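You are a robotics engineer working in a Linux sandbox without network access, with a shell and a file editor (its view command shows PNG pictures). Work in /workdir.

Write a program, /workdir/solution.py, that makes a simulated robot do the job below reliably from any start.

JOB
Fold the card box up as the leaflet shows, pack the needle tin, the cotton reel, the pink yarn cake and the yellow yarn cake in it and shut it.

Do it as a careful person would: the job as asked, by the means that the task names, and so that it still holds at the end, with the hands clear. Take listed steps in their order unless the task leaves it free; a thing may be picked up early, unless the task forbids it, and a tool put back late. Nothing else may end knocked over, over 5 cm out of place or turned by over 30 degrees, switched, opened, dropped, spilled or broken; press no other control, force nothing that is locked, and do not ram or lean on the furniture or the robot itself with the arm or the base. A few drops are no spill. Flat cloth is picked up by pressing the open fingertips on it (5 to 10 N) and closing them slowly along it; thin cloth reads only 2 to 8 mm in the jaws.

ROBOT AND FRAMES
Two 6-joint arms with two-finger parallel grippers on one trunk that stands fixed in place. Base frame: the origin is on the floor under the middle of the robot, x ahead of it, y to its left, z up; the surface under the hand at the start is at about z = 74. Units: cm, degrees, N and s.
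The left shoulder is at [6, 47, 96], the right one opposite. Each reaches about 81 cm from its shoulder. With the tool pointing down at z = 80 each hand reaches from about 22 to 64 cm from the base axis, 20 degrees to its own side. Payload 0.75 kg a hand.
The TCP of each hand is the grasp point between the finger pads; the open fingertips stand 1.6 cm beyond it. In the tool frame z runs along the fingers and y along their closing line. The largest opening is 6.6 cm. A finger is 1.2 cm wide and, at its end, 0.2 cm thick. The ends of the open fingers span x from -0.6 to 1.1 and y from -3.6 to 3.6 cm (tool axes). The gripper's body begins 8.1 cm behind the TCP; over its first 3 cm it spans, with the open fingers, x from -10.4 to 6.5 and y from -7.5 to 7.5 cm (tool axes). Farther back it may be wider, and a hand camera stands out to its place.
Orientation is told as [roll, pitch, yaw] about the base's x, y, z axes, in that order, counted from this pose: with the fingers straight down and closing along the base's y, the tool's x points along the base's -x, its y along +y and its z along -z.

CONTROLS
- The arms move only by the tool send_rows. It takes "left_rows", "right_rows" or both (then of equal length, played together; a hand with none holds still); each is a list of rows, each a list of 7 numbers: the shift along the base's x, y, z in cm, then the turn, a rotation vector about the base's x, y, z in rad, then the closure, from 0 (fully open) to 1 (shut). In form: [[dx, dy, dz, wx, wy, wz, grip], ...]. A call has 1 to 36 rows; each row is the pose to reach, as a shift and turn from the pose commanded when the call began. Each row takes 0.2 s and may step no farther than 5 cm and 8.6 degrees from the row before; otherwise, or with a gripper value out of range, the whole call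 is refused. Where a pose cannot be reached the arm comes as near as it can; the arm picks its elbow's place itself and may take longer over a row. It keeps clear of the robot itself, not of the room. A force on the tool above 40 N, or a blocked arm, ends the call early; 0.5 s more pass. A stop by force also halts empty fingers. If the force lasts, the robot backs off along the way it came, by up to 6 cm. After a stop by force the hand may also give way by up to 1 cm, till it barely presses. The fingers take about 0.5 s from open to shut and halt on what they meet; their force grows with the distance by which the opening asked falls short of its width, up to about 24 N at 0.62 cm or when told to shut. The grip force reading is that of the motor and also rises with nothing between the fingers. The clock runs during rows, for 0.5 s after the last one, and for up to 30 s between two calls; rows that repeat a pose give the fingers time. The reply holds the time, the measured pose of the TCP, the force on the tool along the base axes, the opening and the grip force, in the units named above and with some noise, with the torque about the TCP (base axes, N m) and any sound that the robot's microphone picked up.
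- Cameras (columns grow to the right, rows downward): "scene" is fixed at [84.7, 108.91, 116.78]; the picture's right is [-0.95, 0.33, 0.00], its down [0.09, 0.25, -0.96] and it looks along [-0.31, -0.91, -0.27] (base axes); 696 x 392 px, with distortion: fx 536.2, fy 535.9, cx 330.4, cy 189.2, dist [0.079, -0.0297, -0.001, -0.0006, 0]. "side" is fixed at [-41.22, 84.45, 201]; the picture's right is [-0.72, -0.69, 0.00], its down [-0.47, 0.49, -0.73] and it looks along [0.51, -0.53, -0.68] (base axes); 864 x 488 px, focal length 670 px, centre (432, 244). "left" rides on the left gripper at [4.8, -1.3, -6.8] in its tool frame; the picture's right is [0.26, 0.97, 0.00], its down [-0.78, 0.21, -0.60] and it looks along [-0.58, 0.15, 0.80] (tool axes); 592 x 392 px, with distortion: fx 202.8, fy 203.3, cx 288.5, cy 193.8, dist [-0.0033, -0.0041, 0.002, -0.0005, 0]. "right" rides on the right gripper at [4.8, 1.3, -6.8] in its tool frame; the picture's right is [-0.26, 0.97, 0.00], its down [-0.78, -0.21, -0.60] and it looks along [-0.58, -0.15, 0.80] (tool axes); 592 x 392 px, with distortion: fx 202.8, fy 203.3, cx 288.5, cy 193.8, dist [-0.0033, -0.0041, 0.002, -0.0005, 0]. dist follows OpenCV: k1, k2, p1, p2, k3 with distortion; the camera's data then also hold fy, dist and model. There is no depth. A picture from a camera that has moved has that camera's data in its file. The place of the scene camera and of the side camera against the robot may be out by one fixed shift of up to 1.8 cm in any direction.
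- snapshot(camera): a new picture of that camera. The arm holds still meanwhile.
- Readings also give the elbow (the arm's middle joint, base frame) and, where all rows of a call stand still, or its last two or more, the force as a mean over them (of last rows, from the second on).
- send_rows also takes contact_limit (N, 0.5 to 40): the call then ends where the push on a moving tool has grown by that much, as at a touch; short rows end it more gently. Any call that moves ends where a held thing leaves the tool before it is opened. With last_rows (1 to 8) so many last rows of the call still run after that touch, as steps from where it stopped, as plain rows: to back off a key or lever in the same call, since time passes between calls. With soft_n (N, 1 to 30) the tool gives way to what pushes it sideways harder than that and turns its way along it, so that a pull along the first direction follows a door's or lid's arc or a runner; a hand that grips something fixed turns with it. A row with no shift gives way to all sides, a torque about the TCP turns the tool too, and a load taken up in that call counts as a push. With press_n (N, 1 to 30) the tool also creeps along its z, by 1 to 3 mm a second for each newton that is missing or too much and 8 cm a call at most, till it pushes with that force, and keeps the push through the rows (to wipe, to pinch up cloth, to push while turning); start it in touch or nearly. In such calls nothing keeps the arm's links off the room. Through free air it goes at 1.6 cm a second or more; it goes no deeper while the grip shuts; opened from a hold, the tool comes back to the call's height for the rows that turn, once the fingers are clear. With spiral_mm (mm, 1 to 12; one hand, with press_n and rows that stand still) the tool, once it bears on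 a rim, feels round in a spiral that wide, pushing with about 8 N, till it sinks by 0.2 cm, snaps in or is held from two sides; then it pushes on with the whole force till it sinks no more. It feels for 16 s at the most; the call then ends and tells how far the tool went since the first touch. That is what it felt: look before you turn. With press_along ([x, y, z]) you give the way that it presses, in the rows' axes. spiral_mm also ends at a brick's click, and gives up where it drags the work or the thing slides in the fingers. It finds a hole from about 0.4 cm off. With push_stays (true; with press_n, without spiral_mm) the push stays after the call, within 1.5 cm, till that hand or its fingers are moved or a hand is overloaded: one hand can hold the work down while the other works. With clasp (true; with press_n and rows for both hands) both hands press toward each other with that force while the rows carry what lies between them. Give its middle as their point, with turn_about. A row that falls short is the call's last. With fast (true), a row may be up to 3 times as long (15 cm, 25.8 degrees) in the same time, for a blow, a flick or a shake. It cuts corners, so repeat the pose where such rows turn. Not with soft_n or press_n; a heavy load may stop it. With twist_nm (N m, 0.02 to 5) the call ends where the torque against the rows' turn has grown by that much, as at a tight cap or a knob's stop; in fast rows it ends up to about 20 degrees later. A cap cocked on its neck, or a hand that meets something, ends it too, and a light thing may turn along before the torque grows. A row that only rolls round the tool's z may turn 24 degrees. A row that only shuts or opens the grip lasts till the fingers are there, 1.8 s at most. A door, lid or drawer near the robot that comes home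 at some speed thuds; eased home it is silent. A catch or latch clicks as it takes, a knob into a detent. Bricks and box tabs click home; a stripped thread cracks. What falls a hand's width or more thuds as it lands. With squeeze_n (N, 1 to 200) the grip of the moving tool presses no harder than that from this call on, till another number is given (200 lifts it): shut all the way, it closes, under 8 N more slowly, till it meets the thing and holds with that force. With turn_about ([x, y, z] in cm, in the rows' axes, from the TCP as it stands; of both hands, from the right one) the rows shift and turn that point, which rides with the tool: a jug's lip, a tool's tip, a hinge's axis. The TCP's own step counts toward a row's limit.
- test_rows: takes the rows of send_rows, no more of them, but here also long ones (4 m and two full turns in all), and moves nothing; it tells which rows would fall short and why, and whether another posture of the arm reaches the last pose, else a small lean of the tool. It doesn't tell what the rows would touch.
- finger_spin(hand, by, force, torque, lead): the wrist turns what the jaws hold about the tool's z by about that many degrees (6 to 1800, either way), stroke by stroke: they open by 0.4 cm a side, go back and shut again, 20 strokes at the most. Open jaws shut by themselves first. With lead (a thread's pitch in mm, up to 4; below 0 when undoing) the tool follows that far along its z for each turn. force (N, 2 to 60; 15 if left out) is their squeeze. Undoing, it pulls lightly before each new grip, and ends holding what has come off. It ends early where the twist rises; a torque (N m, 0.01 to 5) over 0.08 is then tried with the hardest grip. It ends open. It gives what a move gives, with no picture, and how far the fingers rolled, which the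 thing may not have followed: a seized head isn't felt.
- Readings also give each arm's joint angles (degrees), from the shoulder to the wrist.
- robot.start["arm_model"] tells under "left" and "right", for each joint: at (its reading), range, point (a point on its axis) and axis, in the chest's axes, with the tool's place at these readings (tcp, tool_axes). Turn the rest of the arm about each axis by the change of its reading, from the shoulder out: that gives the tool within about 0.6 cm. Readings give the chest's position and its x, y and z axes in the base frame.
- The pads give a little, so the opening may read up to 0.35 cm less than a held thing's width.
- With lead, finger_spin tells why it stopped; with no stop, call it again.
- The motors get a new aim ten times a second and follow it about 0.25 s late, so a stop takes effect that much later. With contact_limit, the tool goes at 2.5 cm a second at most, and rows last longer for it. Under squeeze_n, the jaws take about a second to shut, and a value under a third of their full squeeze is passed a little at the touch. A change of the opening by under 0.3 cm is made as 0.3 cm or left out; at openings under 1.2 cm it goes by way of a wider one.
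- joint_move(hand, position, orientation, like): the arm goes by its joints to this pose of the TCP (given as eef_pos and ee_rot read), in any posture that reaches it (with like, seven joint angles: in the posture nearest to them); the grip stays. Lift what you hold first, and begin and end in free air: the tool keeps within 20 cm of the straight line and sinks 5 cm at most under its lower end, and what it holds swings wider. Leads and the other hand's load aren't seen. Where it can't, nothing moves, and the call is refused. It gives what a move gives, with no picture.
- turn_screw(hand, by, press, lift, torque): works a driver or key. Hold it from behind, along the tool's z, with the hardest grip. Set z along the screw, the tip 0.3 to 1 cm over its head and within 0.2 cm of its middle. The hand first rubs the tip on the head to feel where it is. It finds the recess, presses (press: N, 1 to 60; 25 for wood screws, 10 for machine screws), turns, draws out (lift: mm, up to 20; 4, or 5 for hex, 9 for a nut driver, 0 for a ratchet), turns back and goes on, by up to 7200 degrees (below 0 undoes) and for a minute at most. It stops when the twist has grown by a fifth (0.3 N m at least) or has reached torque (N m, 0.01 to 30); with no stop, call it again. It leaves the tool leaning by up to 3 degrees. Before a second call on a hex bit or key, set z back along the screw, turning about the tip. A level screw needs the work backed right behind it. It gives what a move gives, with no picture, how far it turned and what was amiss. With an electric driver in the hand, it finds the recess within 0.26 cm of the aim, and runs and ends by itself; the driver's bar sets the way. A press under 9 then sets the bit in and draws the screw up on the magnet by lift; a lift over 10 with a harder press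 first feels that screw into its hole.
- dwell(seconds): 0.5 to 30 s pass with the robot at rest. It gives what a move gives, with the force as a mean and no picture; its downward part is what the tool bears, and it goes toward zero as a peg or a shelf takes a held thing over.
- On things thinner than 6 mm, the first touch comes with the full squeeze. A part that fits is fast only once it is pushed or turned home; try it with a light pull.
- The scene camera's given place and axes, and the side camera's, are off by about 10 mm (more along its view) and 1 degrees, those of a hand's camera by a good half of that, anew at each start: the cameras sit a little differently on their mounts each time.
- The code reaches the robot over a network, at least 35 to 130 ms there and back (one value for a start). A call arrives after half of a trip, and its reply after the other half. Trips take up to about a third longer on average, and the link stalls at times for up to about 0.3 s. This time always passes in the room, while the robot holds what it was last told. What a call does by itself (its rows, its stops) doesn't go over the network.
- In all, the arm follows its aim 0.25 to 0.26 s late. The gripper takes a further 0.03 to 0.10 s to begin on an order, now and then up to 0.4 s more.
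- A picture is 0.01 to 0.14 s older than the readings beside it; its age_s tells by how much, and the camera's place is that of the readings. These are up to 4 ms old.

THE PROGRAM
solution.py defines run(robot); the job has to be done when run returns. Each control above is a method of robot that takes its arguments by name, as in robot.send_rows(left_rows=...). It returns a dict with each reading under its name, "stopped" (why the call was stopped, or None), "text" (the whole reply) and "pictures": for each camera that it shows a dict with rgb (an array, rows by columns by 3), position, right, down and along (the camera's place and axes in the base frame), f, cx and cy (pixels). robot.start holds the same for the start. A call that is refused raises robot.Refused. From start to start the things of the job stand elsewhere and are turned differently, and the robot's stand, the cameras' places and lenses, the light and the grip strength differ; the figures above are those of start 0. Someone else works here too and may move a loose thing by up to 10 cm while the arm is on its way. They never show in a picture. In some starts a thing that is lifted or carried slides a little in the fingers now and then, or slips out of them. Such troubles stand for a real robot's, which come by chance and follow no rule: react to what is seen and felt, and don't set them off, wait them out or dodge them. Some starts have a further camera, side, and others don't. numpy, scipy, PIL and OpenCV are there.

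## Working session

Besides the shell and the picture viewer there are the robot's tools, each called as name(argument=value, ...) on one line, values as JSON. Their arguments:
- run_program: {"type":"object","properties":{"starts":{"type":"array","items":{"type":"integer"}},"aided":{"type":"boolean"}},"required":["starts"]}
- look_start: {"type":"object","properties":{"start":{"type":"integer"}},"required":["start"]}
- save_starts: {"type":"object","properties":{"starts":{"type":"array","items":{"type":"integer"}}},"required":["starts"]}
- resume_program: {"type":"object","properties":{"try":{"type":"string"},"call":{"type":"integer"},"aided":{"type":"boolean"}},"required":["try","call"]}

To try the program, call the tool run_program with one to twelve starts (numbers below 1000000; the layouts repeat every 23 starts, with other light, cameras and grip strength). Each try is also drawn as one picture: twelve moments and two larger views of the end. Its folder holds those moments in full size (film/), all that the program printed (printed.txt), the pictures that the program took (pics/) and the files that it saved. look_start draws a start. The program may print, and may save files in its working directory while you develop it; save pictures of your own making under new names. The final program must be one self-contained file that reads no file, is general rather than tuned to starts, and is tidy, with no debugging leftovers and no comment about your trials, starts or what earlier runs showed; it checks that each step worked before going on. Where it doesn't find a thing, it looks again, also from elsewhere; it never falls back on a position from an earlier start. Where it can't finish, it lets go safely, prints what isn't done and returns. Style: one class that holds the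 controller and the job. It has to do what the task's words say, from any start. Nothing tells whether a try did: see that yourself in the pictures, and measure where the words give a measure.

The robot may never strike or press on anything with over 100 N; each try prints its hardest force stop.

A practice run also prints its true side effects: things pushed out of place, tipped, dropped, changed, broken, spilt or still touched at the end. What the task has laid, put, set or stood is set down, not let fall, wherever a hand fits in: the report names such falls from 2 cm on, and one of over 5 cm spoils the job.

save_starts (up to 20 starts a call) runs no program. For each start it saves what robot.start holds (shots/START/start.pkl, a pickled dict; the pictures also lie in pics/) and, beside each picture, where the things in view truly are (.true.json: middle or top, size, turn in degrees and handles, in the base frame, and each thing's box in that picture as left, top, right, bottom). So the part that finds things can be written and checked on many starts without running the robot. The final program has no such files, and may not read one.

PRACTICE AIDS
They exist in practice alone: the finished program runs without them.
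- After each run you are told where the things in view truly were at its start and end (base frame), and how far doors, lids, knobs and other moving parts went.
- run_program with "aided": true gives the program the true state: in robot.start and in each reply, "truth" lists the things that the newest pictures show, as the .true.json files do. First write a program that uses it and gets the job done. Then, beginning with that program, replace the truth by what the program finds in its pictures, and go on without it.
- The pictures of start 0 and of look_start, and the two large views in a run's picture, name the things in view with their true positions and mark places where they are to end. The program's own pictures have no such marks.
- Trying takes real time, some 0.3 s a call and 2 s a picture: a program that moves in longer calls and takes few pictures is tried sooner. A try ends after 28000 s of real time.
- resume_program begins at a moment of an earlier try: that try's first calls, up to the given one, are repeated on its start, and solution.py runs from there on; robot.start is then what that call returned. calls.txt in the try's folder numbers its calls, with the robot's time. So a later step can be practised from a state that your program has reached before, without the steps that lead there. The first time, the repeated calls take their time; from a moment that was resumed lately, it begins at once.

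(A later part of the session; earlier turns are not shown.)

```bash
cd /workdir; cat src/ctl2.py; cat src/lib.py
```

```text
import re

BAND=np.array([0.25,0.23,0.24,0.1,0.11,0.22]);GEAR=np.array([0.3,0.42,0.35,0.2,0.2,0.2])
TIP=np.array([0.36,0,1.63])
def sag(h,q):
    p,R,e,w=fk6(h,q);s=-SIDE[h];B=Rz(s*q[0]);F=B@Ry(q[1]+q[2]);G=F@Rz(s*q[3])
    sh=np.array([6,47*SIDE[h],96]);t=lambda ax,v:np.cross(v,[0,0,-1])@ax
    y=B[:,1];z=R[:,2]
    return -np.array([0,t(y,e-sh)/30*0.99+t(y,w-e)/30*0.58+0.31*t(y,z),t(y,w-e)/30*0.68+0.12*t(y,z),0.53*t(s*F[:,2],z),t(G[:,1],0.14*z+0.1*R[:,0]),0])
def tool(z,x):
    z=unit(z);x=np.array(x,float);x=unit(x-z*(x@z));return np.column_stack([x,np.cross(z,x),z])
def lean(az,tilt,xaz):
    """tool whose body leans by tilt toward azimuth az; camera side toward xaz"""
    a=np.radians(az);Q=rv(np.radians(tilt)*np.array([-np.sin(a),np.cos(a),0]))
    return Q@Rz(xaz-180)@R0
KNOWN={5:{'left':[0.3,-0.63,1.0,0.05,-1.34,-3.51],'right':[0.47,-0.11,0.19,-0.81,-0.7,0.45]},
       22:{'left':[-0.87,-0.24,0.3,2.05,0.23,-2.87],'right':[-1.72,-0.11,-0.15,3.09,1.35,0.88]}}
LOG=[]
KP=np.array([50,330,300,12,42,12.])
def give(h,q,F):
    """extra joint command (deg) that makes the tip push with F (base frame)"""
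    p,R,e,w=fk6(h,q);s=-SIDE[h];B=Rz(s*q[0]);Fa=B@Ry(q[1]+q[2]);G=Fa@Rz(s*q[3]);t=p+R@TIP
    sh=np.array([6,47*SIDE[h],96])
    T=[np.cross(t-o,F)@ax/100 for ax,o in((s*B[:,2],sh),(B[:,1],sh),(B[:,1],e),(s*Fa[:,2],w),(G[:,1],w),(s*R[:,2],w))]
    return np.degrees(np.array(T)/KP)
class Ctl:
    def __init__(s,robot,known=5):
        s.robot=robot;s.r=robot.start;s.n=0;s.calls=0;s.T={};s.seen={};s.take(s.r)
        s.dq={h:np.array(KNOWN[known][h]) for h in SIDE}
        s.G={h:1-s.r[h+'_opening']/6.6 for h in SIDE}
        s.F={h:np.zeros(3) for h in SIDE};s.P={};s.R={};s.slack={};s.q={}
        for h in SIDE:
            q=s.joints(h);s.q[h]=q;s.slack[h]=np.zeros(6)
            s.P[h]=np.array(s.r[h+'_eef_pos'])+[0.03,0,0.97];s.R[h]=R0
        s.setbox()
    def count(s):
        s.calls+=1;s.save('states','a')
    def dwell(s,t): s.take(s.robot.dwell(seconds=t));s.count()
    def save(s,name='state',mode='w'):
        open(name+'.txt',mode).write('\n'+repr(dict(calls=s.calls,o=s.o.tolist(),yaw=float(s.yaw),P={h:s.P[h].round(3).tolist() for h in SIDE},R={h:logR(s.R[h]).round(5).tolist() for h in SIDE},q={h:s.q[h].round(3).tolist() for h in SIDE},slack={h:s.slack[h].round(3).tolist() for h in SIDE},G={h:float(s.G[h]) for h in SIDE},F={h:s.F[h].round(2).tolist() for h in SIDE})))
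    def load(s,d):
        s.calls=d.get('calls',0)
        if not hasattr(s,'o'): s.o=np.array(d['o']);s.yaw=d['yaw'];s.B=Rz(s.yaw)
        for h in SIDE: s.P[h]=np.array(d['P'][h]);s.R[h]=rv(d['R'][h]);s.q[h]=np.array(d['q'][h]);s.slack[h]=np.array(d['slack'][h]);s.G[h]=d['G'][h];s.F[h]=np.array(d['F'][h])
    def take(s,r):
        if 'left_eef_pos' in r: s.r=r
        for t in r.get('truth',[]): s.T[t['name']]=t
        s.last=r
    def setbox(s):
        T={t['name']:t for t in s.last['truth']}
        if 'card box' not in T: return
        b=T['card box'];c=np.array(b['centre']);ys=[]
        for n,k in(('front wall',-1),('back wall',1),('left side',0),('right side',0)):
            t=T.get('card box '+n)
            if t:
                v=np.array(t['pivot'])-c;a=np.degrees(np.arctan2(v[1],v[0]))-{'front wall':-90,'back wall':90,'left side':180,'right side':0}[n];ys.append((a-b['yaw']+180)%360-180)
        s.yaw=b['yaw']+np.clip(np.mean(ys) if ys else 0,-.5,.5);s.B=Rz(s.yaw);s.o=np.array([c[0],c[1],74.])
    def joints(s,h):
        q=np.delete(s.r[h+'_joint angles'],2)
        q2=ik6(h,s.r[h+'_eef_pos'],rpy(s.r[h+'_ee_rot']))
        return q2 if q2 is not None and np.abs(q2-q).max()<1 else q
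    def pose(s,h):
        """true tip pose in the box frame"""
        p,R=fk6(h,s.joints(h)+s.dq[h])[:2];return s.B.T@(p+R@TIP-s.o),s.B.T@R
    def aim(s,h):
        p,R=fk6(h,s.q[h]+s.dq[h])[:2];return s.B.T@(p+R@TIP-s.o),s.B.T@R
    def solve(s,h,p,R):
        R=s.B@R;t=s.B@p+s.o;sh=np.array([6,47*SIDE[h],96.])
        for i in range(40):
            w=t-R@(TIP+[0,0,19.98])-sh
            if np.linalg.norm(w)<58.3: break
            R=rv(unit(np.cross(w,t-w-sh))*-np.radians(0.3))@R
        q=ik6(h,t-R@TIP,R)
        if q is None: raise Exception(f'unreachable {h} {p}')
        q=q-s.dq[h]
        if abs(q[5])>165:
            if q[5]*s.q[h][5]<0 and abs(s.q[h][5])>150: q[5]-=360*np.sign(q[5])
            q[5]=np.clip(q[5],-172.5,172.5)
        if (q<LO+1).any() or (q>HI-1).any(): raise Exception(f'limit {h} {p} {q}')
        return q
    def path(s,ways,step=2.5,turn=6.,hold=0,joint=False,**kw):
        cur={h:s.aim(h)+(s.G[h],s.F[h]) for h in ways};qs={h:[] for h in ways}
        for i in range(len(next(iter(ways.values())))):
            nxt={h:tuple(c if v is None else v for c,v in zip(cur[h],tuple(ways[h][i])+(None,)*4)) for h in ways}
            nxt={h:(np.array(v[0],float),v[1],v[2],np.array(v[3],float)) for h,v in nxt.items()}
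            k=1
            for h in ways:
                k=max(k,int(np.ceil(np.linalg.norm(nxt[h][0]-cur[h][0])/step-1e-3)),int(np.ceil(np.degrees(np.linalg.norm(logR(nxt[h][1]@cur[h][1].T)))/turn)))
                k=max(k,int(np.ceil(np.linalg.norm(nxt[h][3]-cur[h][3])/5)))
                if joint: k=max(k,int(np.abs(s.solve(h,*nxt[h][:2])-s.solve(h,*cur[h][:2])).max()/4.5)+1)
            for h in ways:
                w=logR(nxt[h][1]@cur[h][1].T)
                for j in range(1,k+1):
                    f=j/k;g=cur[h][2]+(nxt[h][2]-cur[h][2])*f
                    if joint: q=s.solve(h,*cur[h][:2])*(1-f)+f*s.solve(h,*nxt[h][:2])
                    else: q=s.solve(h,cur[h][0]+(nxt[h][0]-cur[h][0])*f,rv(w*f)@cur[h][1])
                    qs[h].append((q,g,cur[h][3]*(1-f)+f*nxt[h][3]))
            cur=nxt
        for h in ways: qs[h]+=[qs[h][-1]]*hold
        a=0
        while a<len(qs[h]):
            args={}
            for h in ways:
                rows=[]
                for q,g,F in qs[h][a:a+36]:
                    s.slack[h]=np.clip(s.slack[h]+10*(q-s.q[h]),-1,1);s.q[h]=q;load=sag(h,q)+give(h,q,s.B@F)
                    p,R=fk6(h,q+load+s.slack[h]*(BAND+GEAR*np.abs(load)))[:2];s.F[h]=F
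                    rows.append([*map(float,p-s.P[h]),*map(float,logR(R@s.R[h].T)),float(np.clip(g,0,1))])
                args[h+'_rows']=rows;s.P[h],s.R[h],s.G[h]=p,R,g
            r=s.robot.send_rows(**args,**kw);s.take(r)
            LOG.append({h:dict(P=s.P[h].copy(),R=s.R[h].copy(),q=s.joints(h),F=r[h+'_force'],T=r[h+'_wrist_torque'],stop=r['stopped']) for h in SIDE});pickle.dump(LOG,open('log.pkl','wb'))
            odd=[l for l in r['text'].split('\n') if not l.startswith(('time_s','left_','right_','chest','left joints allow','right joints allow','stops so far'))]
            if odd: print('  !!',odd)
            a+=36
            if r['stopped'] and 'left the tool' in r['text']:
                a+=int(re.search(r'stopped in row (\d+)',r['text']).group(1))-37
                for k in SIDE:
                    if k in ways: s.q[k]=qs[k][max(a-1,0)][0]
                    s.P[k],s.R[k]=fk6(k,s.joints(k)+sag(k,s.joints(k)))[:2];print(k,s.P[k]-s.r[k+'_eef_pos'])
            elif r['stopped'] or 'out of reach' in r['text']:
                for h in SIDE if r['stopped'] else ways:
                    s.q[h]=s.joints(h);s.P[h],s.R[h]=fk6(h,s.q[h]+sag(h,s.q[h]))[:2];s.slack[h]*=0;s.F[h]=np.zeros(3)
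                s.count();return False
            s.count()
        return True
    def go(s,h,p=None,R=None,g=None,F=None,**kw): return s.path({h:[(p,R,g,F)]},**kw)
    def snap(s,c,tag=''):
        r=s.robot.snapshot(camera=c);s.take(r);s.count()
        pickle.dump(dict(pic=r['pictures'][c],r={k:v for k,v in s.r.items() if k!='pictures'},truth=r.get('truth'),cam=c,dq=s.dq),open(f'snap{s.n:02d}{tag}.pkl','wb'));s.n+=1
        return r['pictures'][c]
    def state(s,tag='',h=None):
        T={t['name']:t for t in s.last.get('truth',[])}
        ab={'front wall':'F','wall top':'T','inner wall':'I','left side':'SL','right side':'SR','left front ear':'eFL','right front ear':'eFR','left back ear':'eBL','right back ear':'eBR','back wall':'B','lid':'L','left lid wing':'WL','right lid wing':'WR','lid flap':'Fl'}
        b=T.get('card box');x=''
        if h:
            p=s.pose(h)[0];x=f"e{np.round(p-s.aim(h)[0],1)} o{s.r[h+'_opening']}"
        now={a:round(T['card box '+n]['now']) for n,a in ab.items() if 'card box '+n in T}
        if b: now.update(x=b['centre'][0],y=b['centre'][1],yaw=b['yaw'],tilt=b['tilt'])
        print(f"[{s.calls}] {tag}",x,' '.join(f"{a}={v}" for a,v in now.items() if v!=s.seen.get(a,0)));s.seen.update(now)
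np.set_printoptions(precision=2,suppress=True,linewidth=200)
L,R='left','right'
def sd(a): return np.sin(np.radians(a))
def cd(a): return np.cos(np.radians(a))
def A(*v): return np.array(v,float)
def ang(c,n): return c.T.get('card box '+n,{}).get('now',-99)
def need(ok):
    if not ok: raise Exception('stopped')
def hold(c,h,p,Q,g=1,F=20,up=5):
    p=A(*p)
    need(c.path({h:[(p+[0,0,up],Q,g)]},joint=True))
    need(c.path({h:[(p+[0,0,1],),(p,),(None,None,None,[0,0,-F])]},step=1.5))
def unhold(c,h,up=8):
    p=c.aim(h)[0];need(c.path({h:[(None,None,None,[0,0,0]),(p+[0,0,up],)]}))
def side(c,s,y=-5,P=4,top=148):
    def at(u,z,rho=3.5,tilt=0,o=6.6,F=(0,0),dy=0):
        Q=Ry(s*rho)@lean(270,tilt,270)
        return (A(s*(8.15+u),y+dy,z+0.48*sd(tilt))-A(s*cd(rho),0,-sd(rho))*o/2,Q,1-o/6.6,A(-s*F[0],0,F[1]))
    def go(pts,back=0,**kw): need(c.path({R:[at(*p) for p in pts],L:[(None,None,None,[s*back,0,-20])]*len(pts)},**kw))
    need(c.path({R:[at(5.9,8)],L:[([-s*3.5,y+1,8],lean(90,38,90),1)]},joint=True))
    need(c.path({R:[at(5.9,1),at(5.9,0.3),at(5.9,0.3)],L:[([-s*3.5,y+1,1.5],),([-s*3.5,y+1,0.5],),(None,None,None,[0,0,-20])]},step=2))
    for k in range(5):
        go([(5.9,0.0,3.5,0,6.6,(0,-4))],step=1,hold=1)
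        go([(5.1,0,3.5,0,6.6,(P,-4))]+[(5.32*cd(a)-0.22,5.32*sd(a)-(0.55 if k and a>15 else 0),3.5,0,6.6,(P,0)) for a in((10,20,29) if k==0 else (8,20,35,45))],3,step=0.33,hold=3);c.state(f'lift{k}',R)
        if k and s*(c.pose(R)[0]-c.aim(R)[0])[0]>-1.1: break
        go([(6.2,3.2,3.5,0,6.6),(6,0.8)],step=1.5);c.state('out')
    go([(5.32*cd(a)+0.14*sd(a)-(5.32*sd(a)-z)*0.1,z,0,t,o,(f,0)) for a,z,f,t,o in((55,3.3,4,12,4.5),(72,3.5,3,30,2.5))],step=0.6)
    def on(a): return (4*cd(a)+0.14*sd(a),0.14+4*sd(a)-0.14*cd(a),0,30,2.5,((2.5+max(a-120,0)/20)*sd(a),(2.5+max(a-120,0)/20)*cd(a)),-1.5)
    go([on(a) for a in(90,105,120,135,top)],step=0.7,hold=2);a=top
    for i in range(5):
        p=c.pose(R)[0];m=np.degrees(np.arctan2(p[2]-0.24-0.14,s*p[0]-8.15+1.25))+1;c.state(f'top {a:.0f} {m:.0f}',R)
        if m>145.5: break
        a=min(a+(149-m)*1.0,178);go([on(a)],step=0.3,hold=2)
    c.dwell(9);c.state('held',R)
    go([on(a)[:5]+((0,0),-1.5) for a in(120,100)]+[(1.3,4.3,0,30,2.5),(1.5,8,0,30,2.5)],step=1.2);c.state('off',R)
    unhold(c,L)
def ear(c,h,s,top=156,r=4.5,z=3.2):
    k=-1 if h==R else 1
    def at(b,zz=z,o=0,dx=0):
        return (A(s*(8.15+dx),k*8.31,zz)+r*A(-s*sd(b),k*cd(b),0),lean(0,0,90*k*s+k*s*b),1-o/6.6)
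    need(c.path({h:[at(-12,7.5,5.5,0.3)]},joint=True))
    need(c.path({h:[at(-12,z,5.5,0.3),at(-12,z,1.5,0.2),at(-12)]},step=1.5,hold=2));c.state('grip',h)
    need(c.path({h:[at(b) for b in np.linspace(-5,top,23)]},turn=7.5,hold=20));c.state('top',h)
    need(c.path({h:[at(b) for b in np.linspace(top-7,90,10)]+[at(90,o=2.4),at(90,o=2.4),at(90,7.5,2.4)]},step=1.5,turn=7.5));c.state('off',h)
def front(c):
    def at(u,z,rho=3.5,o=6.6,F=(0,0),k=1):
        return (A(0,-8.66-u,z)+k*A(0,cd(rho),sd(rho))*o/2,Rx(rho)@lean(0,0,180),1-o/6.6,A(0,F[0],F[1]))
    def go(pts,back=0,**kw): need(c.path({R:[at(*p) for p in pts],L:[(None,None,None,[0,-back,-25])]*len(pts)},**kw))
    need(c.path({R:[at(11.7,8)],L:[([0,7,10],lean(90,38,90),1)]},joint=True))
    need(c.path({R:[at(11.7,1),at(11.7,0.3),at(11.7,0.3)],L:[([0,7,1.5],),([0,7,0.5],),(None,None,None,[0,0,-25])]},step=2))
    r=11.12
    for k in range(3):
        go([(11.7,0.0,3.5,6.6,(0,-4))],step=1,hold=1)
        go([(10.9,0,3.5,6.6,(3.5,-4)),(10.8,1.2,12 if k!=1 else 3.5,6.6,(3.5,0))],3,step=0.33);c.state('push',R)
        if k==1:
            go([(r*cd(a)-0.22,r*sd(a),3.5,6.6,(3,0)) for a in(16,24,30,35,40)],3,step=0.4);c.state('lift',R)
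        else:
            go([(10.2,2.8,35,6.6,(2.5,0.5))],3,step=0.4);c.state('push',R)
            go([(9.7*cd(a)+0.14*sd(a),0.14+9.7*sd(a),t,6.6,(1.5*sd(a),1.5*cd(a))) for a,t in((25,50),(45,45))],step=0.6);c.state('scoop',R)
            if ang(c,'front wall')>20: break
        go([(12.3,6,3.5),(12,1),(11.7,0.3)]);c.state('down',R)
    go([(9.7*cd(a)+0.14*sd(a),0.14+9.7*sd(a),t,6.6,(1.5*sd(a),1.5*cd(a))) for a,t in((65,35),(90,30))],step=0.8);c.state('up',R)
    roll(c,at,go)
def roll(c,at=None,go=None):
    def at(u,z,rho=3.5,o=6.6,F=(0,0),k=1):
        return (A(0,-8.66-u,z)+k*A(0,cd(rho),sd(rho))*o/2,Rx(rho)@lean(0,0,180),1-o/6.6,A(0,F[0],F[1]))
    def go(pts,back=0,**kw): need(c.path({R:[at(*p) for p in pts],L:[(None,None,None,[0,-back,-25])]*len(pts)},**kw))
    def on(b,r=3.4):
        t=min(b*0.85,90)
        return A(0,5.46)+0.66*A(-sd(t),cd(t))+r*A(-sd(b),cd(b))+0.14*A(cd(b),sd(b))
    go([(5,8.3,30),(9,6,30),(15.5,5,30),(15.5,3,30)]);c.state('let go',R)
    go([(9.5*cd(a)+0.4,9.5*sd(a),30,4.8,(0,0),-1) for a in(35,35)]+[(9.3*cd(a)+0.4,9.3*sd(a),30,4.8,(1.5*sd(a),1.5*cd(a)),-1) for a in(50,70,90)],step=0.9);c.state('up',R)
    go([(*(on(b)+[0.2,0]),30,4.8,(2*cd(b),-2*sd(b)),-1) for b in(20,40,60,75)],step=0.6);c.state('roll75',R)
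    for b,zo,f in((90,3.2,3),(105,2.8,5),(120,2.5,5),(135,2.2,4),(150,2.0,3),(165,1.8,2)):
        n=on(b);d=n-A(0.1,zo);go([(*n,np.degrees(np.arctan2(d[1],-d[0])),np.hypot(*d),(0,-f),-1)],step=0.4);c.state(f'roll{b}',R)
    go([(-2.7,0.9,0,2.9,(0,-2),-1)],step=0.4);c.state('low',R)
    go([(-1.5,0.9,0,1.7,(0,-2),-1),(-0.33,0.9,0,0,(0,-2),0)],hold=4,step=0.3);c.state('shut',R)
    go([(-0.33,0.9,0,3,(0,0),0),(-0.33,9,0,3,(0,0),0)],hold=4);c.state('off',R)
def wing(c,s,y=24.5,P=4,top=142,x0=7.7,w=4.52,wait=9,first=0):
    hp,hh=L,R
    def at(u,z,F=(0,0),rho=10,tilt=0,o=4.5,dy=0):
        Q=Ry(s*rho)@lean(90,tilt,90)
        return (A(s*(x0+u),y+dy,z+0.48*sd(tilt))-A(s*cd(rho),0,-sd(rho))*o/2,Q,1-o/6.6,A(-s*F[0],0,F[1]))
    def go(pts,back=0,**kw): need(c.path({hp:[at(*p) for p in pts],hh:[(None,None,None,[s*back,0,-20])]*len(pts)},**kw))
    H=A(-s*4,y-1,0)
    if not first: presslid(c,-s*4,y-1-13.94)
    if not first: need(c.path({hp:[at(w+0.45,9)]},joint=True));need(c.path({hp:[at(w+0.45,1),at(w+0.45,0.3),at(w+0.45,0.3)]},step=2))
    for n in range(6):
        if first: break
        P=4.5 if n%2 else 6.5
        go([(w+0.45,0.0,(0,-2))],step=1,hold=1)
        go([(w-0.22,0,(3,-2)),(w-0.22,0.15,(P,0))],5,step=0.3,hold=3)
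        go([(w*cd(a)-0.22,w*sd(a)-(0.5 if n and a>15 else 0),(P,0)) for a in((10,20,32) if n==0 else (8,20,35,45))],5,step=0.33,hold=2);c.state(f'lift{n}',hp)
        if n and s*(c.pose(hp)[0]-c.aim(hp)[0])[0]>-1.1: break
        go([(w+0.9,3.0),(w+0.6,0.8)],step=1.5);c.state('out')
    else: raise Exception('no lift')
    if first<2: go([(w*cd(a)+0.14*sd(a)-(w*sd(a)-z)*0.1,z,(f,0),0,t,o) for a,z,f,t,o in((55,w*0.62,4,15,3.5),(72,w*0.66,3,30,2.5))],step=0.6)
    else: go([(w,3,(0,0),0,30,2.5)])
    r=w-1.2
    def on(a): return (r*cd(a)+0.14*sd(a),0.14+r*sd(a)-0.14*cd(a),(2.5*sd(a),2.5*cd(a)),0,30,2.5,1.5)
    go([on(a) for a in(90,105,120,135,150,top)],step=0.6,hold=0);a=top
    for i in range(5):
        p=c.pose(hp)[0];m=np.degrees(np.arctan2(p[2]-0.24-0.14,s*p[0]-x0+1.25))+1;c.state(f'top {a:.0f} {m:.0f}',hp)
        if m>top-2.5: break
        a=min(a+(top-m),190);go([on(a)],step=0.3,hold=2)
    c.dwell(wait);c.state('held',hp)
    go([on(a)[:2]+((0,0),)+on(a)[3:] for a in(140,120,100)]+[(1.6,w-1,(0,0),0,30,2.5),(1.8,8,(0,0),0,30,2.5)],step=1.2);c.state('off',hp)
    need(c.go(L,[s*11,38,17]));letup(c,-s*4,y-1-13.94)
def lidflap(c,top=165,wait=9):
    w=4.58
    def at(u,z,rho=3.5,o=6.6,F=(0,0),k=1):
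        return (A(0,30.25+u,z)+k*A(0,-cd(rho),sd(rho))*o/2,Rx(-rho)@lean(0,0,180),1-o/6.6,A(0,-F[0],F[1]))
    def go(pts,back=0,**kw): need(c.path({L:[at(*p) for p in pts],R:[(None,None,None,[0,back,-25])]*len(pts)},**kw))
    presslid(c,0,3.6)
    need(c.path({L:[at(w+0.6,9)]},joint=True))
    need(c.path({L:[at(w+0.6,1),at(w+0.6,0.3),at(w+0.6,0.3)]},step=2))
    for n in range(4):
        go([(w+0.6,0.0,3.5,6.6,(0,-4))],step=1,hold=1)
        if n%2==0:
            go([(w-0.22,0,3.5,6.6,(4,-4))]+[(w*cd(a)-0.22,w*sd(a),3.5,6.6,(4,0)) for a in(10,20,30)],3,step=0.33,hold=3);c.state('lift',L)
        else:
            go([(w-0.22,0,3.5,6.6,(4,-4)),(w-0.3,0.6,12,6.6,(4,0)),(w-0.7,1.2,35,6.6,(3.5,1)),(w-1.7,1.9,45,6.6,(3,1.5))],3,step=0.25);c.state('scoop',L)
            if ang(c,'lid flap')>20: break
        go([(w+1.2,3,3.5),(w+0.8,1),(w+0.6,0.3)]);c.state('down',L)
    r=w-1.3
    def on(a,rho,o): return (r*cd(a)+0.14*sd(a),0.14+r*sd(a)-0.14*cd(a),rho,o,(3.5*sd(a),3.5*cd(a)))
    go([on(60,40,6.6),on(90,30,6.6),on(top,30,5)],step=0.5,hold=2);a=top
    for i in range(5):
        p=c.pose(L)[0];m=np.degrees(np.arctan2(p[2]-0.14,p[1]-30.25))+2;c.state(f'top {a:.0f} {m:.0f}',L)
        if m>top-2.5: break
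        a=min(a+(top-m),190);go([on(a,30,5)],step=0.3,hold=2)
    c.dwell(wait);c.state('held',L)
    go([on(a,30,5)[:4] for a in(90,60)]+[(4,w-1.5,30,5),(7,7,30,5),(9,17,30,5)],step=1.2);c.state('off',L)
    letup(c,0,3.6)
def lidpt(b,l,u,n=0):
    """point u along the lid from its hinge, n off its inner face; back wall at b, lid hinge at l"""
    e=b+l
    return A(0,8.66+5.28*cd(b)+u*cd(e)-n*sd(e),0.14+5.28*sd(b)+u*sd(e)+n*cd(e))
def backwall(c):
    need(c.path({R:[([0,-8.33,10],lean(0,0,180),0.5)],L:[([-7.7,21.5,9],lean(90,15,90),0.4)]},joint=True))
    need(c.path({R:[([0,-8.33,2.5],),(None,None,1),(None,None,None,[0,0,-5])],L:[([-7.7,21.5,2.3],),(None,None,1),(None,)]},hold=3));c.state('grip',L)
    need(c.path({L:[(lidpt(b,0,7.56,2.2)+[-7.7,0,0],lean(90,15-b*0.6,90)) for b in(10,20,30,40,48)]},step=1.2,hold=10));c.state('up',L)
    need(c.path({L:[(lidpt(b,0,7.56,2.2)+[-7.7,0,0],lean(90,15-b*0.6,90)) for b in(35,24)]+[(None,None,0.6),(None,None,0.6),(lidpt(24,0,7.56,2.2)+[-7.7,0,10],)]},step=1.2));c.state('off',L)
    Q=lean(90,50,90)
    need(c.path({L:[([0,35,16],Q,1),([0,33,1.2],Q),([0,29,1.2],Q)]},step=1.5));c.state('under',L)
    need(c.path({L:[(lidpt(b,0,u,-0.3),Q) for b,u in((10,15),(20,15),(35,14.8),(50,14.5),(65,14),(80,13.5),(88,13.5))]},step=1.2,hold=20));c.snap('scene');c.state('up',L)
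def run_back(c):
    Q=lean(90,50,90)
    need(c.path({L:[(lidpt(b,0,13.8,-0.3),Q) for b in(80,65,50,35)]},step=1.5));c.state('back',L)
def lidframe(c):
    """box frame from the flat lid"""
    T={t['name']:t for t in c.last['truth']};f=T.get('card box lid flap');l=T['card box lid']
    a=np.array(l['axis']);p=np.array(l['pivot'])
    yaw=np.degrees(np.arctan2(a[1],a[0]))
    if f: v=np.array(f['pivot'])-p;yaw=np.degrees(np.arctan2(v[1],v[0]))-90;print('   lid z',p[2],f['pivot'][2])
    c.yaw=yaw;c.B=Rz(yaw);c.o=np.array([p[0],p[1],74.])-c.B@[0,13.94,0];print('   frame',c.o,round(yaw,1))

def presslid(c,x,u):
    D=A(x,0,0)
    need(c.path({R:[(lidpt(45,0,u,0.3)+D+[0,0,2],lean(270,38,270),1)]},joint=True))
    need(c.path({R:[(lidpt(b,0,u,0.3)+D,) for b in(35,25,15,5,0)]+[(None,None,None,[0,0,-20])]},step=1.5));c.state('pressed',R);lidframe(c)
def letup(c,x,u):
    D=A(x,0,0)
    need(c.path({R:[(None,None,None,[0,0,0])]+[(lidpt(b,0,u,0.3)+D,) for b in(5,15,25,35,45)]+[(lidpt(45,0,u,0.3)+D+[0,0,4],)]},step=1.5));c.state('let up',R)
def carry(c,h,name,to,xaz,xto,o,zt=0.3,up=9):
    t=c.T[name];p=c.B.T@(A(*t['centre'][:2],74)-c.o);to=A(*to,zt);Q=lean(0,0,xaz-c.yaw);Q2=lean(0,0,xto)
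    need(c.path({h:[(p+[0,0,up+6],Q,0)]},joint=True));need(c.path({h:[(p+[0,0,3],),(p+[0,0,0.9],)]}))
    f=lambda:np.array(c.r[h+'_force'])
    need(c.path({h:[(None,None,1)]},hold=6,squeeze_n=8));c.state('grip '+name,h);print(c.r[h+'_grip_force'])
    need(c.path({h:[(p+[0,0,up],),(to+[0,0,up],Q2)]}));need(c.path({h:[(to+[0,0,2],),(to+[0,0,0.9],)]},step=1.5,hold=2));c.state('down',h)
    need(c.path({h:[(None,None,1-o/6.6),(None,),(None,),(to+[0,0,up+3],)]},squeeze_n=200));print(c.T[name]['centre'])

def straddle(l,z1=4.6,o=6.5,y1=8.75):
    t1=A(0,y1,z1);u=min(np.arange(3,8,0.02),key=lambda u:abs(np.linalg.norm(lidpt(90,l,u,-0.14)-t1)-o));t2=lidpt(90,l,u,-0.14)
    return ((t1+t2)/2,lean(90,np.degrees(np.arctan2(t2[2]-z1,y1-t2[1])),180),1-o/6.6)
def tip2(p,t,o): return (p+o/2*A(0,cd(t),-sd(t)),lean(90,t,180),1-o/6.6)
def shut(c):
    Qr=lean(270,55,270)
    need(c.path({R:[([0,-12,6],Qr,0.4)],L:[tip2(A(0,36,9),50,0)]},joint=True))
    need(c.path({R:[([0,-8.95,3.5],)],L:[tip2(A(0,33,4),50,0)]},step=1.5));c.state('stop',R)
    need(c.path({L:[tip2(lidpt(b,0,13.5,-0.3),50,0) for b in(15,25,35,50,65,80,90)]},step=1.2));c.state('up',L)
    shut2(c)
def shut2(c):
    need(c.path({L:[tip2(lidpt(90,l,u,-0.2),t,o) for l,u,t,o in((15,12,50,0),(28,9,50,3),(38,6.5,48,6.5))]+[straddle(48,4.6,y1=9.7),straddle(58,4.5,y1=9.5),straddle(64),straddle(69)]},step=0.8,hold=2));c.snap('scene');c.state('69',L)
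    need(c.path({R:[([0,-12,4.5],),([0,-12,7.6],),([0,-9.5,7.6],)]},step=1.2));c.state('near',R)
    need(c.path({R:[([0,-7.05,7.6],)]},step=0.5,hold=2));c.snap('scene');c.state('push',R)
    need(c.path({R:[([0,-7.2,6.5],)],L:[straddle(78,4.4)]},step=0.25,hold=2));c.snap('scene');c.state('78',L)
    need(c.path({R:[([0,-10,7],),([0,-14,10],)]},step=1));c.state('R off',L)
    need(c.path({L:[straddle(84,4.3),straddle(90,4.3),straddle(93,4.2)]},step=0.25,hold=5));c.state('90',L)
    p=c.aim(L)[0];need(c.path({L:[(p+[0,0.7,0.3],),(p+[0,2,3],),(p+[0,6,14],)]},step=0.5));c.snap('scene');c.state('off',L)
    c.dwell(30);c.snap('scene');c.state('30s')
```

```bash
cd /workdir; for f in e17 e20 e28 e29 e30 e32; do echo "#### $f"; cat src/$f.py; done; echo; cat lay.py mont.py; cat shots/5/pics/000_side.true.json | head -c 1500
```

```text
#### e17
def run(robot):
    c=Ctl(robot)
    side(c,1);c.setbox();need(c.go(L,[0,14,12]));need(c.go(R,[-10,-6,10]));side(c,-1,y=-1);c.setbox()
    need(c.go(R,[0,-16,12]))
    need(c.path({L:[([0,4,6],),([0,4,0.5],),(None,None,None,[0,0,-8]),([-1,7,0.5],None,None,[0,3,-8])]},step=0.7))
    unhold(c,L);c.state('drag');c.setbox()
    c.save('s1');print('calls',len(LOG))
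    hold(c,L,[0,11.5,0.5],lean(90,38,90),g=0,up=8)
    ear(c,R,-1);ear(c,R,1);unhold(c,L);c.setbox()
    need(c.go(L,[0,14,10]))
    hold(c,R,[0,-11.5,0.5],lean(270,38,270),up=8,g=0)
    ear(c,L,-1);ear(c,L,1);unhold(c,R)
    c.state()
    c.save();print('calls',len(LOG))
#### e20
def run(robot):
    c=Ctl(robot);c.load(STATE)
    def at(u,z,rho=3.5,o=6.6,F=(0,0),k=1):
        return (A(0,-8.66-u,z)+k*A(0,cd(rho),sd(rho))*o/2,Rx(rho)@lean(0,0,180),1-o/6.6,A(0,F[0],F[1]))
    def go(pts,back=0,**kw): need(c.path({R:[at(*p) for p in pts],L:[(None,None,None,[0,-back,-25])]*len(pts)},**kw))
    def st(t):
        c.state(t,R);print('    ',[ang(c,n) for n in('front wall','wall top','inner wall')],c.r['right_grip_force'])
    st('start')
    go([(-0.33,0.9,0,0,(0,-8),0)],hold=8);st('down')
    go([(-0.33,0.9,0,0.4,(0,-2),0)],hold=8);st('0.4')
    go([(-0.33,0.9,0,0.75,(0,-2),0)],hold=8);st('0.75')
    go([(-0.33,0.9,0,1.1,(0,-2),0)],hold=8);st('1.1')
    go([(-0.33,0.9,0,3,(0,0),0),(-0.33,7,0,3,(0,0),0),(-0.6,7,0,0,(0,0),0),(-0.6,5.9,0,0,(0,0),0)],hold=2);st('off')
    go([(-0.6,5.7,0,0,(0,-10),0)],hold=4);st('10')
    go([(-0.6,5.7,0,0,(0,-20),0)],hold=4);st('20')
    go([(-0.6,9,0,0,(0,0),0)],hold=4);st('off')
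#### e28
def run(robot):
    c=Ctl(robot);c.load(STATE)
    Q=lean(0,0,180);H=A(0,8.66,0);P=A(0,-8.33,2.5)
    need(c.path({L:[([0,36,16],lean(90,50,90),1)]},joint=True))
    need(c.path({R:[([0,-8.33,8],Q,0.5),(P,),(None,None,1)]},hold=3))
    def at(t): return (H+Rx(-t)@(P-H),Rx(-t)@Q)
    need(c.path({R:[at(t) for t in(10,20,30,40)]},step=1.5,hold=15));c.snap('scene');c.state('tilt',R)
    need(c.path({R:[at(t) for t in(30,20,10,0)]+[(None,None,None,[0,0,-3])]},step=1.5,hold=3));c.snap('scene');c.state('down',R);c.setbox()
    Q=lean(90,50,90)
    need(c.path({L:[([0,37,1.0],Q),([0,29,1.0],Q)]},step=1.5));c.state('under',L)
    need(c.path({L:[(lidpt(b,0,u,-0.3),Q) for b,u in((10,15),(20,15),(35,14.8),(50,14.5),(65,14),(80,13.5),(88,13.5))]},step=1.2,hold=10));c.snap('scene');c.state('up',L)
    run_back(c);need(c.path({L:[([0,34,8],),([0,38,20],)]}));c.snap('scene');c.state('rest')
    need(c.path({R:[(None,None,0.6,[0,0,0]),(None,None,0.6),([0,-8.33,12],)]}));c.snap('scene');c.state('free');c.setbox()
    Q=lean(270,38,270);D=A(-4,0,0)
    need(c.path({R:[(lidpt(50,0,9.5,0.3)+D,Q,1)]},joint=True))
    need(c.path({R:[(lidpt(b,0,9.5,0.3)+D,) for b in(40,30,20,10,5,0)]+[(None,None,None,[0,0,-20])]},step=1.2));c.snap('scene');c.state('pressed',R);lidframe(c)
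    c.dwell(20);c.snap('scene');c.state('20s',R)
    need(c.path({R:[(None,None,None,[0,0,0])]+[(lidpt(b,0,9.5,0.3)+D,) for b in(5,10,20,30,40,50)]},step=1.2));c.snap('scene');c.state('let up',R)
#### e29
def run(robot):
    c=Ctl(robot);c.load(STATE)
    wing(c,1,top=148);wing(c,-1,top=148);lidflap(c,top=118,wait=3)
    need(c.path({R:[([0,-8.33,12],lean(0,0,180),0.5)]},joint=True));c.snap('scene');c.setbox();c.state('free')
#### e30
def run(robot):
    c=Ctl(robot);c.load(STATE)
    lidframe(c);wing(c,-1,top=158,first=1,wait=7)
    need(c.path({R:[([0,-8.33,12],lean(0,0,180),0.5)]},joint=True));c.snap('scene');c.setbox();c.state('free')
    carry(c,L,'pink yarn cake',c.B.T[:2,:2]@(A(42,48)-c.o[:2]),180,180,6.6,0,up=2)
    need(c.go(L,[0,50,18]))
    need(c.path({R:[([0,-8.33,2.5],),(None,None,1)]},hold=3,squeeze_n=200))
    need(c.path({R:[([0.7,3.5,2.5],None,None,[0,0,-1])]},step=1));c.state('drag',R)
    need(c.path({R:[(None,None,0.6,[0,0,0]),(None,None,0.6),([0.7,3.5,12],)]}));c.snap('scene');c.setbox();c.state('free',R)
    carry(c,R,'needle tin',(-2.5,-3.6),180-23,180,4.2)
    carry(c,R,'cotton reel',(4.4,-3.2),180,180,5.2)
    need(c.go(R,[0,-22,14]));c.snap('scene');c.setbox()
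    carry(c,L,'pink yarn cake',(-3.2,2.8),180,180,6.0,up=18)
    carry(c,L,'yellow yarn cake',(3.2,2.8),180,180,6.0,up=18)
    need(c.go(L,[0,20,22]));need(c.go(L,[0,42,20]));c.snap('scene');c.setbox();c.state()
    shut(c)
#### e32
def run(robot):
    c=Ctl(robot);c.load(STATE)
    c.o=A(STATE['o'][0],STATE['o'][1],74);c.yaw=STATE['yaw'];c.B=Rz(c.yaw)
    shut2(c)

import json,glob,numpy as np,cv2
def load(n):
    T={}
    for f in glob.glob(f'shots/{n}/pics/*.true.json'):
        d=json.load(open(f))
        for t in (d if isinstance(d,list) else d.get('things',d)): T[t['name']]=t
    return T
if __name__=='__main__':
  for n in range(23):
    T=load(n);b=T['card box'];s=f"{n:2d} box {b['centre'][0]:5.1f} {b['centre'][1]:5.1f} {b['yaw']:5.0f} "
    for k in('needle tin','cotton reel','pink yarn cake','yellow yarn cake','box leaflet'):
        t=T.get(k)
        if t:
            c=t.get('centre',t.get('top'));d=np.hypot(c[0]-6,abs(c[1])-47)
            s+=f"| {k.split()[0][:3]} {c[0]:4.0f} {c[1]:4.0f} "+(f"d{d:3.0f} " if k!='box leaflet' else '')+(f"{t['yaw']:4.0f} " if k in('needle tin','box leaflet') else '')
        else: s+='| -- '
    print(s)
  print(T['box leaflet'])
import sys,cv2,numpy as np,glob,pickle
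# usage: mont.py out cols scale files...
out,cols,sc=sys.argv[1],int(sys.argv[2]),float(sys.argv[3])
ims=[]
for f in sys.argv[4:]:
    if f.endswith('.pkl'):
        d=pickle.load(open(f,'rb'));im=d['pic']['rgb'][:,:,::-1];hand=d['cam'] in('left','right')
    else: im=cv2.imread(f);hand=f.endswith(('_left.png','_right.png'))
    if hand: im=im[::-1,::-1]
    im=cv2.resize(im,(int(592*sc),int(392*sc)) if hand else (int(592*sc),int(592*sc*im.shape[0]/im.shape[1])),interpolation=cv2.INTER_CUBIC if sc>1 else cv2.INTER_AREA)
    o=np.zeros((int(392*sc),int(592*sc),3),np.uint8);o[:im.shape[0]]=im[:o.shape[0]]
    cv2.putText(o,f.split('/')[-1][:-4],(5,15),0,0.5,(0,0,255),1);ims.append(o)
while len(ims)%cols: ims.append(ims[0]*0)
cv2.imwrite(out,np.vstack([np.hstack(ims[i:i+cols]) for i in range(0,len(ims),cols)]))
{"time_s": 0.0, "things": [{"name": "card box", "centre": [39.2, -5.4, 74.1], "size": [16.3, 17.3, 0.3], "yaw": 1.0, "tilt": 0, "foot_top_z": [74.0, 74.3], "box": [444, 251, 518, 321]}, {"name": "needle tin", "centre": [43.2, -33.1, 74.9], "size": [7.0, 3.0, 1.8], "yaw": -23.0, "tilt": 0, "foot_top_z": [74.0, 75.8], "box": [503, 210, 531, 231]}, {"name": "card box inside", "top": [39.2, -5.3, 74.3], "size": [13.6, 13.6], "yaw": 1.0}, {"name": "cotton reel", "centre": [59.0, -24.3, 75.1], "size": [4.0, 4.0, 2.3], "yaw": -43.0, "tilt": 0, "foot_top_z": [74.0, 76.3], "box": [444, 207, 447, 221]}, {"name": "pink yarn cake", "centre": [40.4, 35.3, 75.2], "size": [4.8, 4.8, 2.4], "yaw": -104.0, "tilt": 0, "foot_top_z": [74.0, 76.4], "box": [284, 375, 316, 407]}, {"name": "yellow yarn cake", "centre": [54.2, 32.4, 75.2], "size": [4.8, 4.8, 2.4], "yaw": 89.0, "tilt": 0, "foot_top_z": [74.0, 76.4], "box": [242, 332, 273, 361]}, {"name": "card box front wall", "centre": [39.4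, -16.8, 74.1], "moves": "turns", "axis": [-1.0, -0.02, 0.0], "pivot": [39.3, -14.1, 74.1], "now": -0.0, "shut_open": [90.0, 0.0], "box": [452, 241, 532, 278]}, {"name": "card box wall top", "centre": [39.4, -19.8, 74.1], "moves": "turns", "axis": [-1.0, -0.02, 0.0], "pivot": [39.4, -19.4, 74.1], "now": -0.0, "shut_open": [90.0, 0.0], "box": [467, 240, 531, 266]}, {"name": "card box inner wall", "centre": [39.5, -22.7, 74.1], "handles": [[39.5, -24.5, 74.1]], "moves": "turns", "axis": [-1.0, -0.02, 0.0], "pivot": [
```

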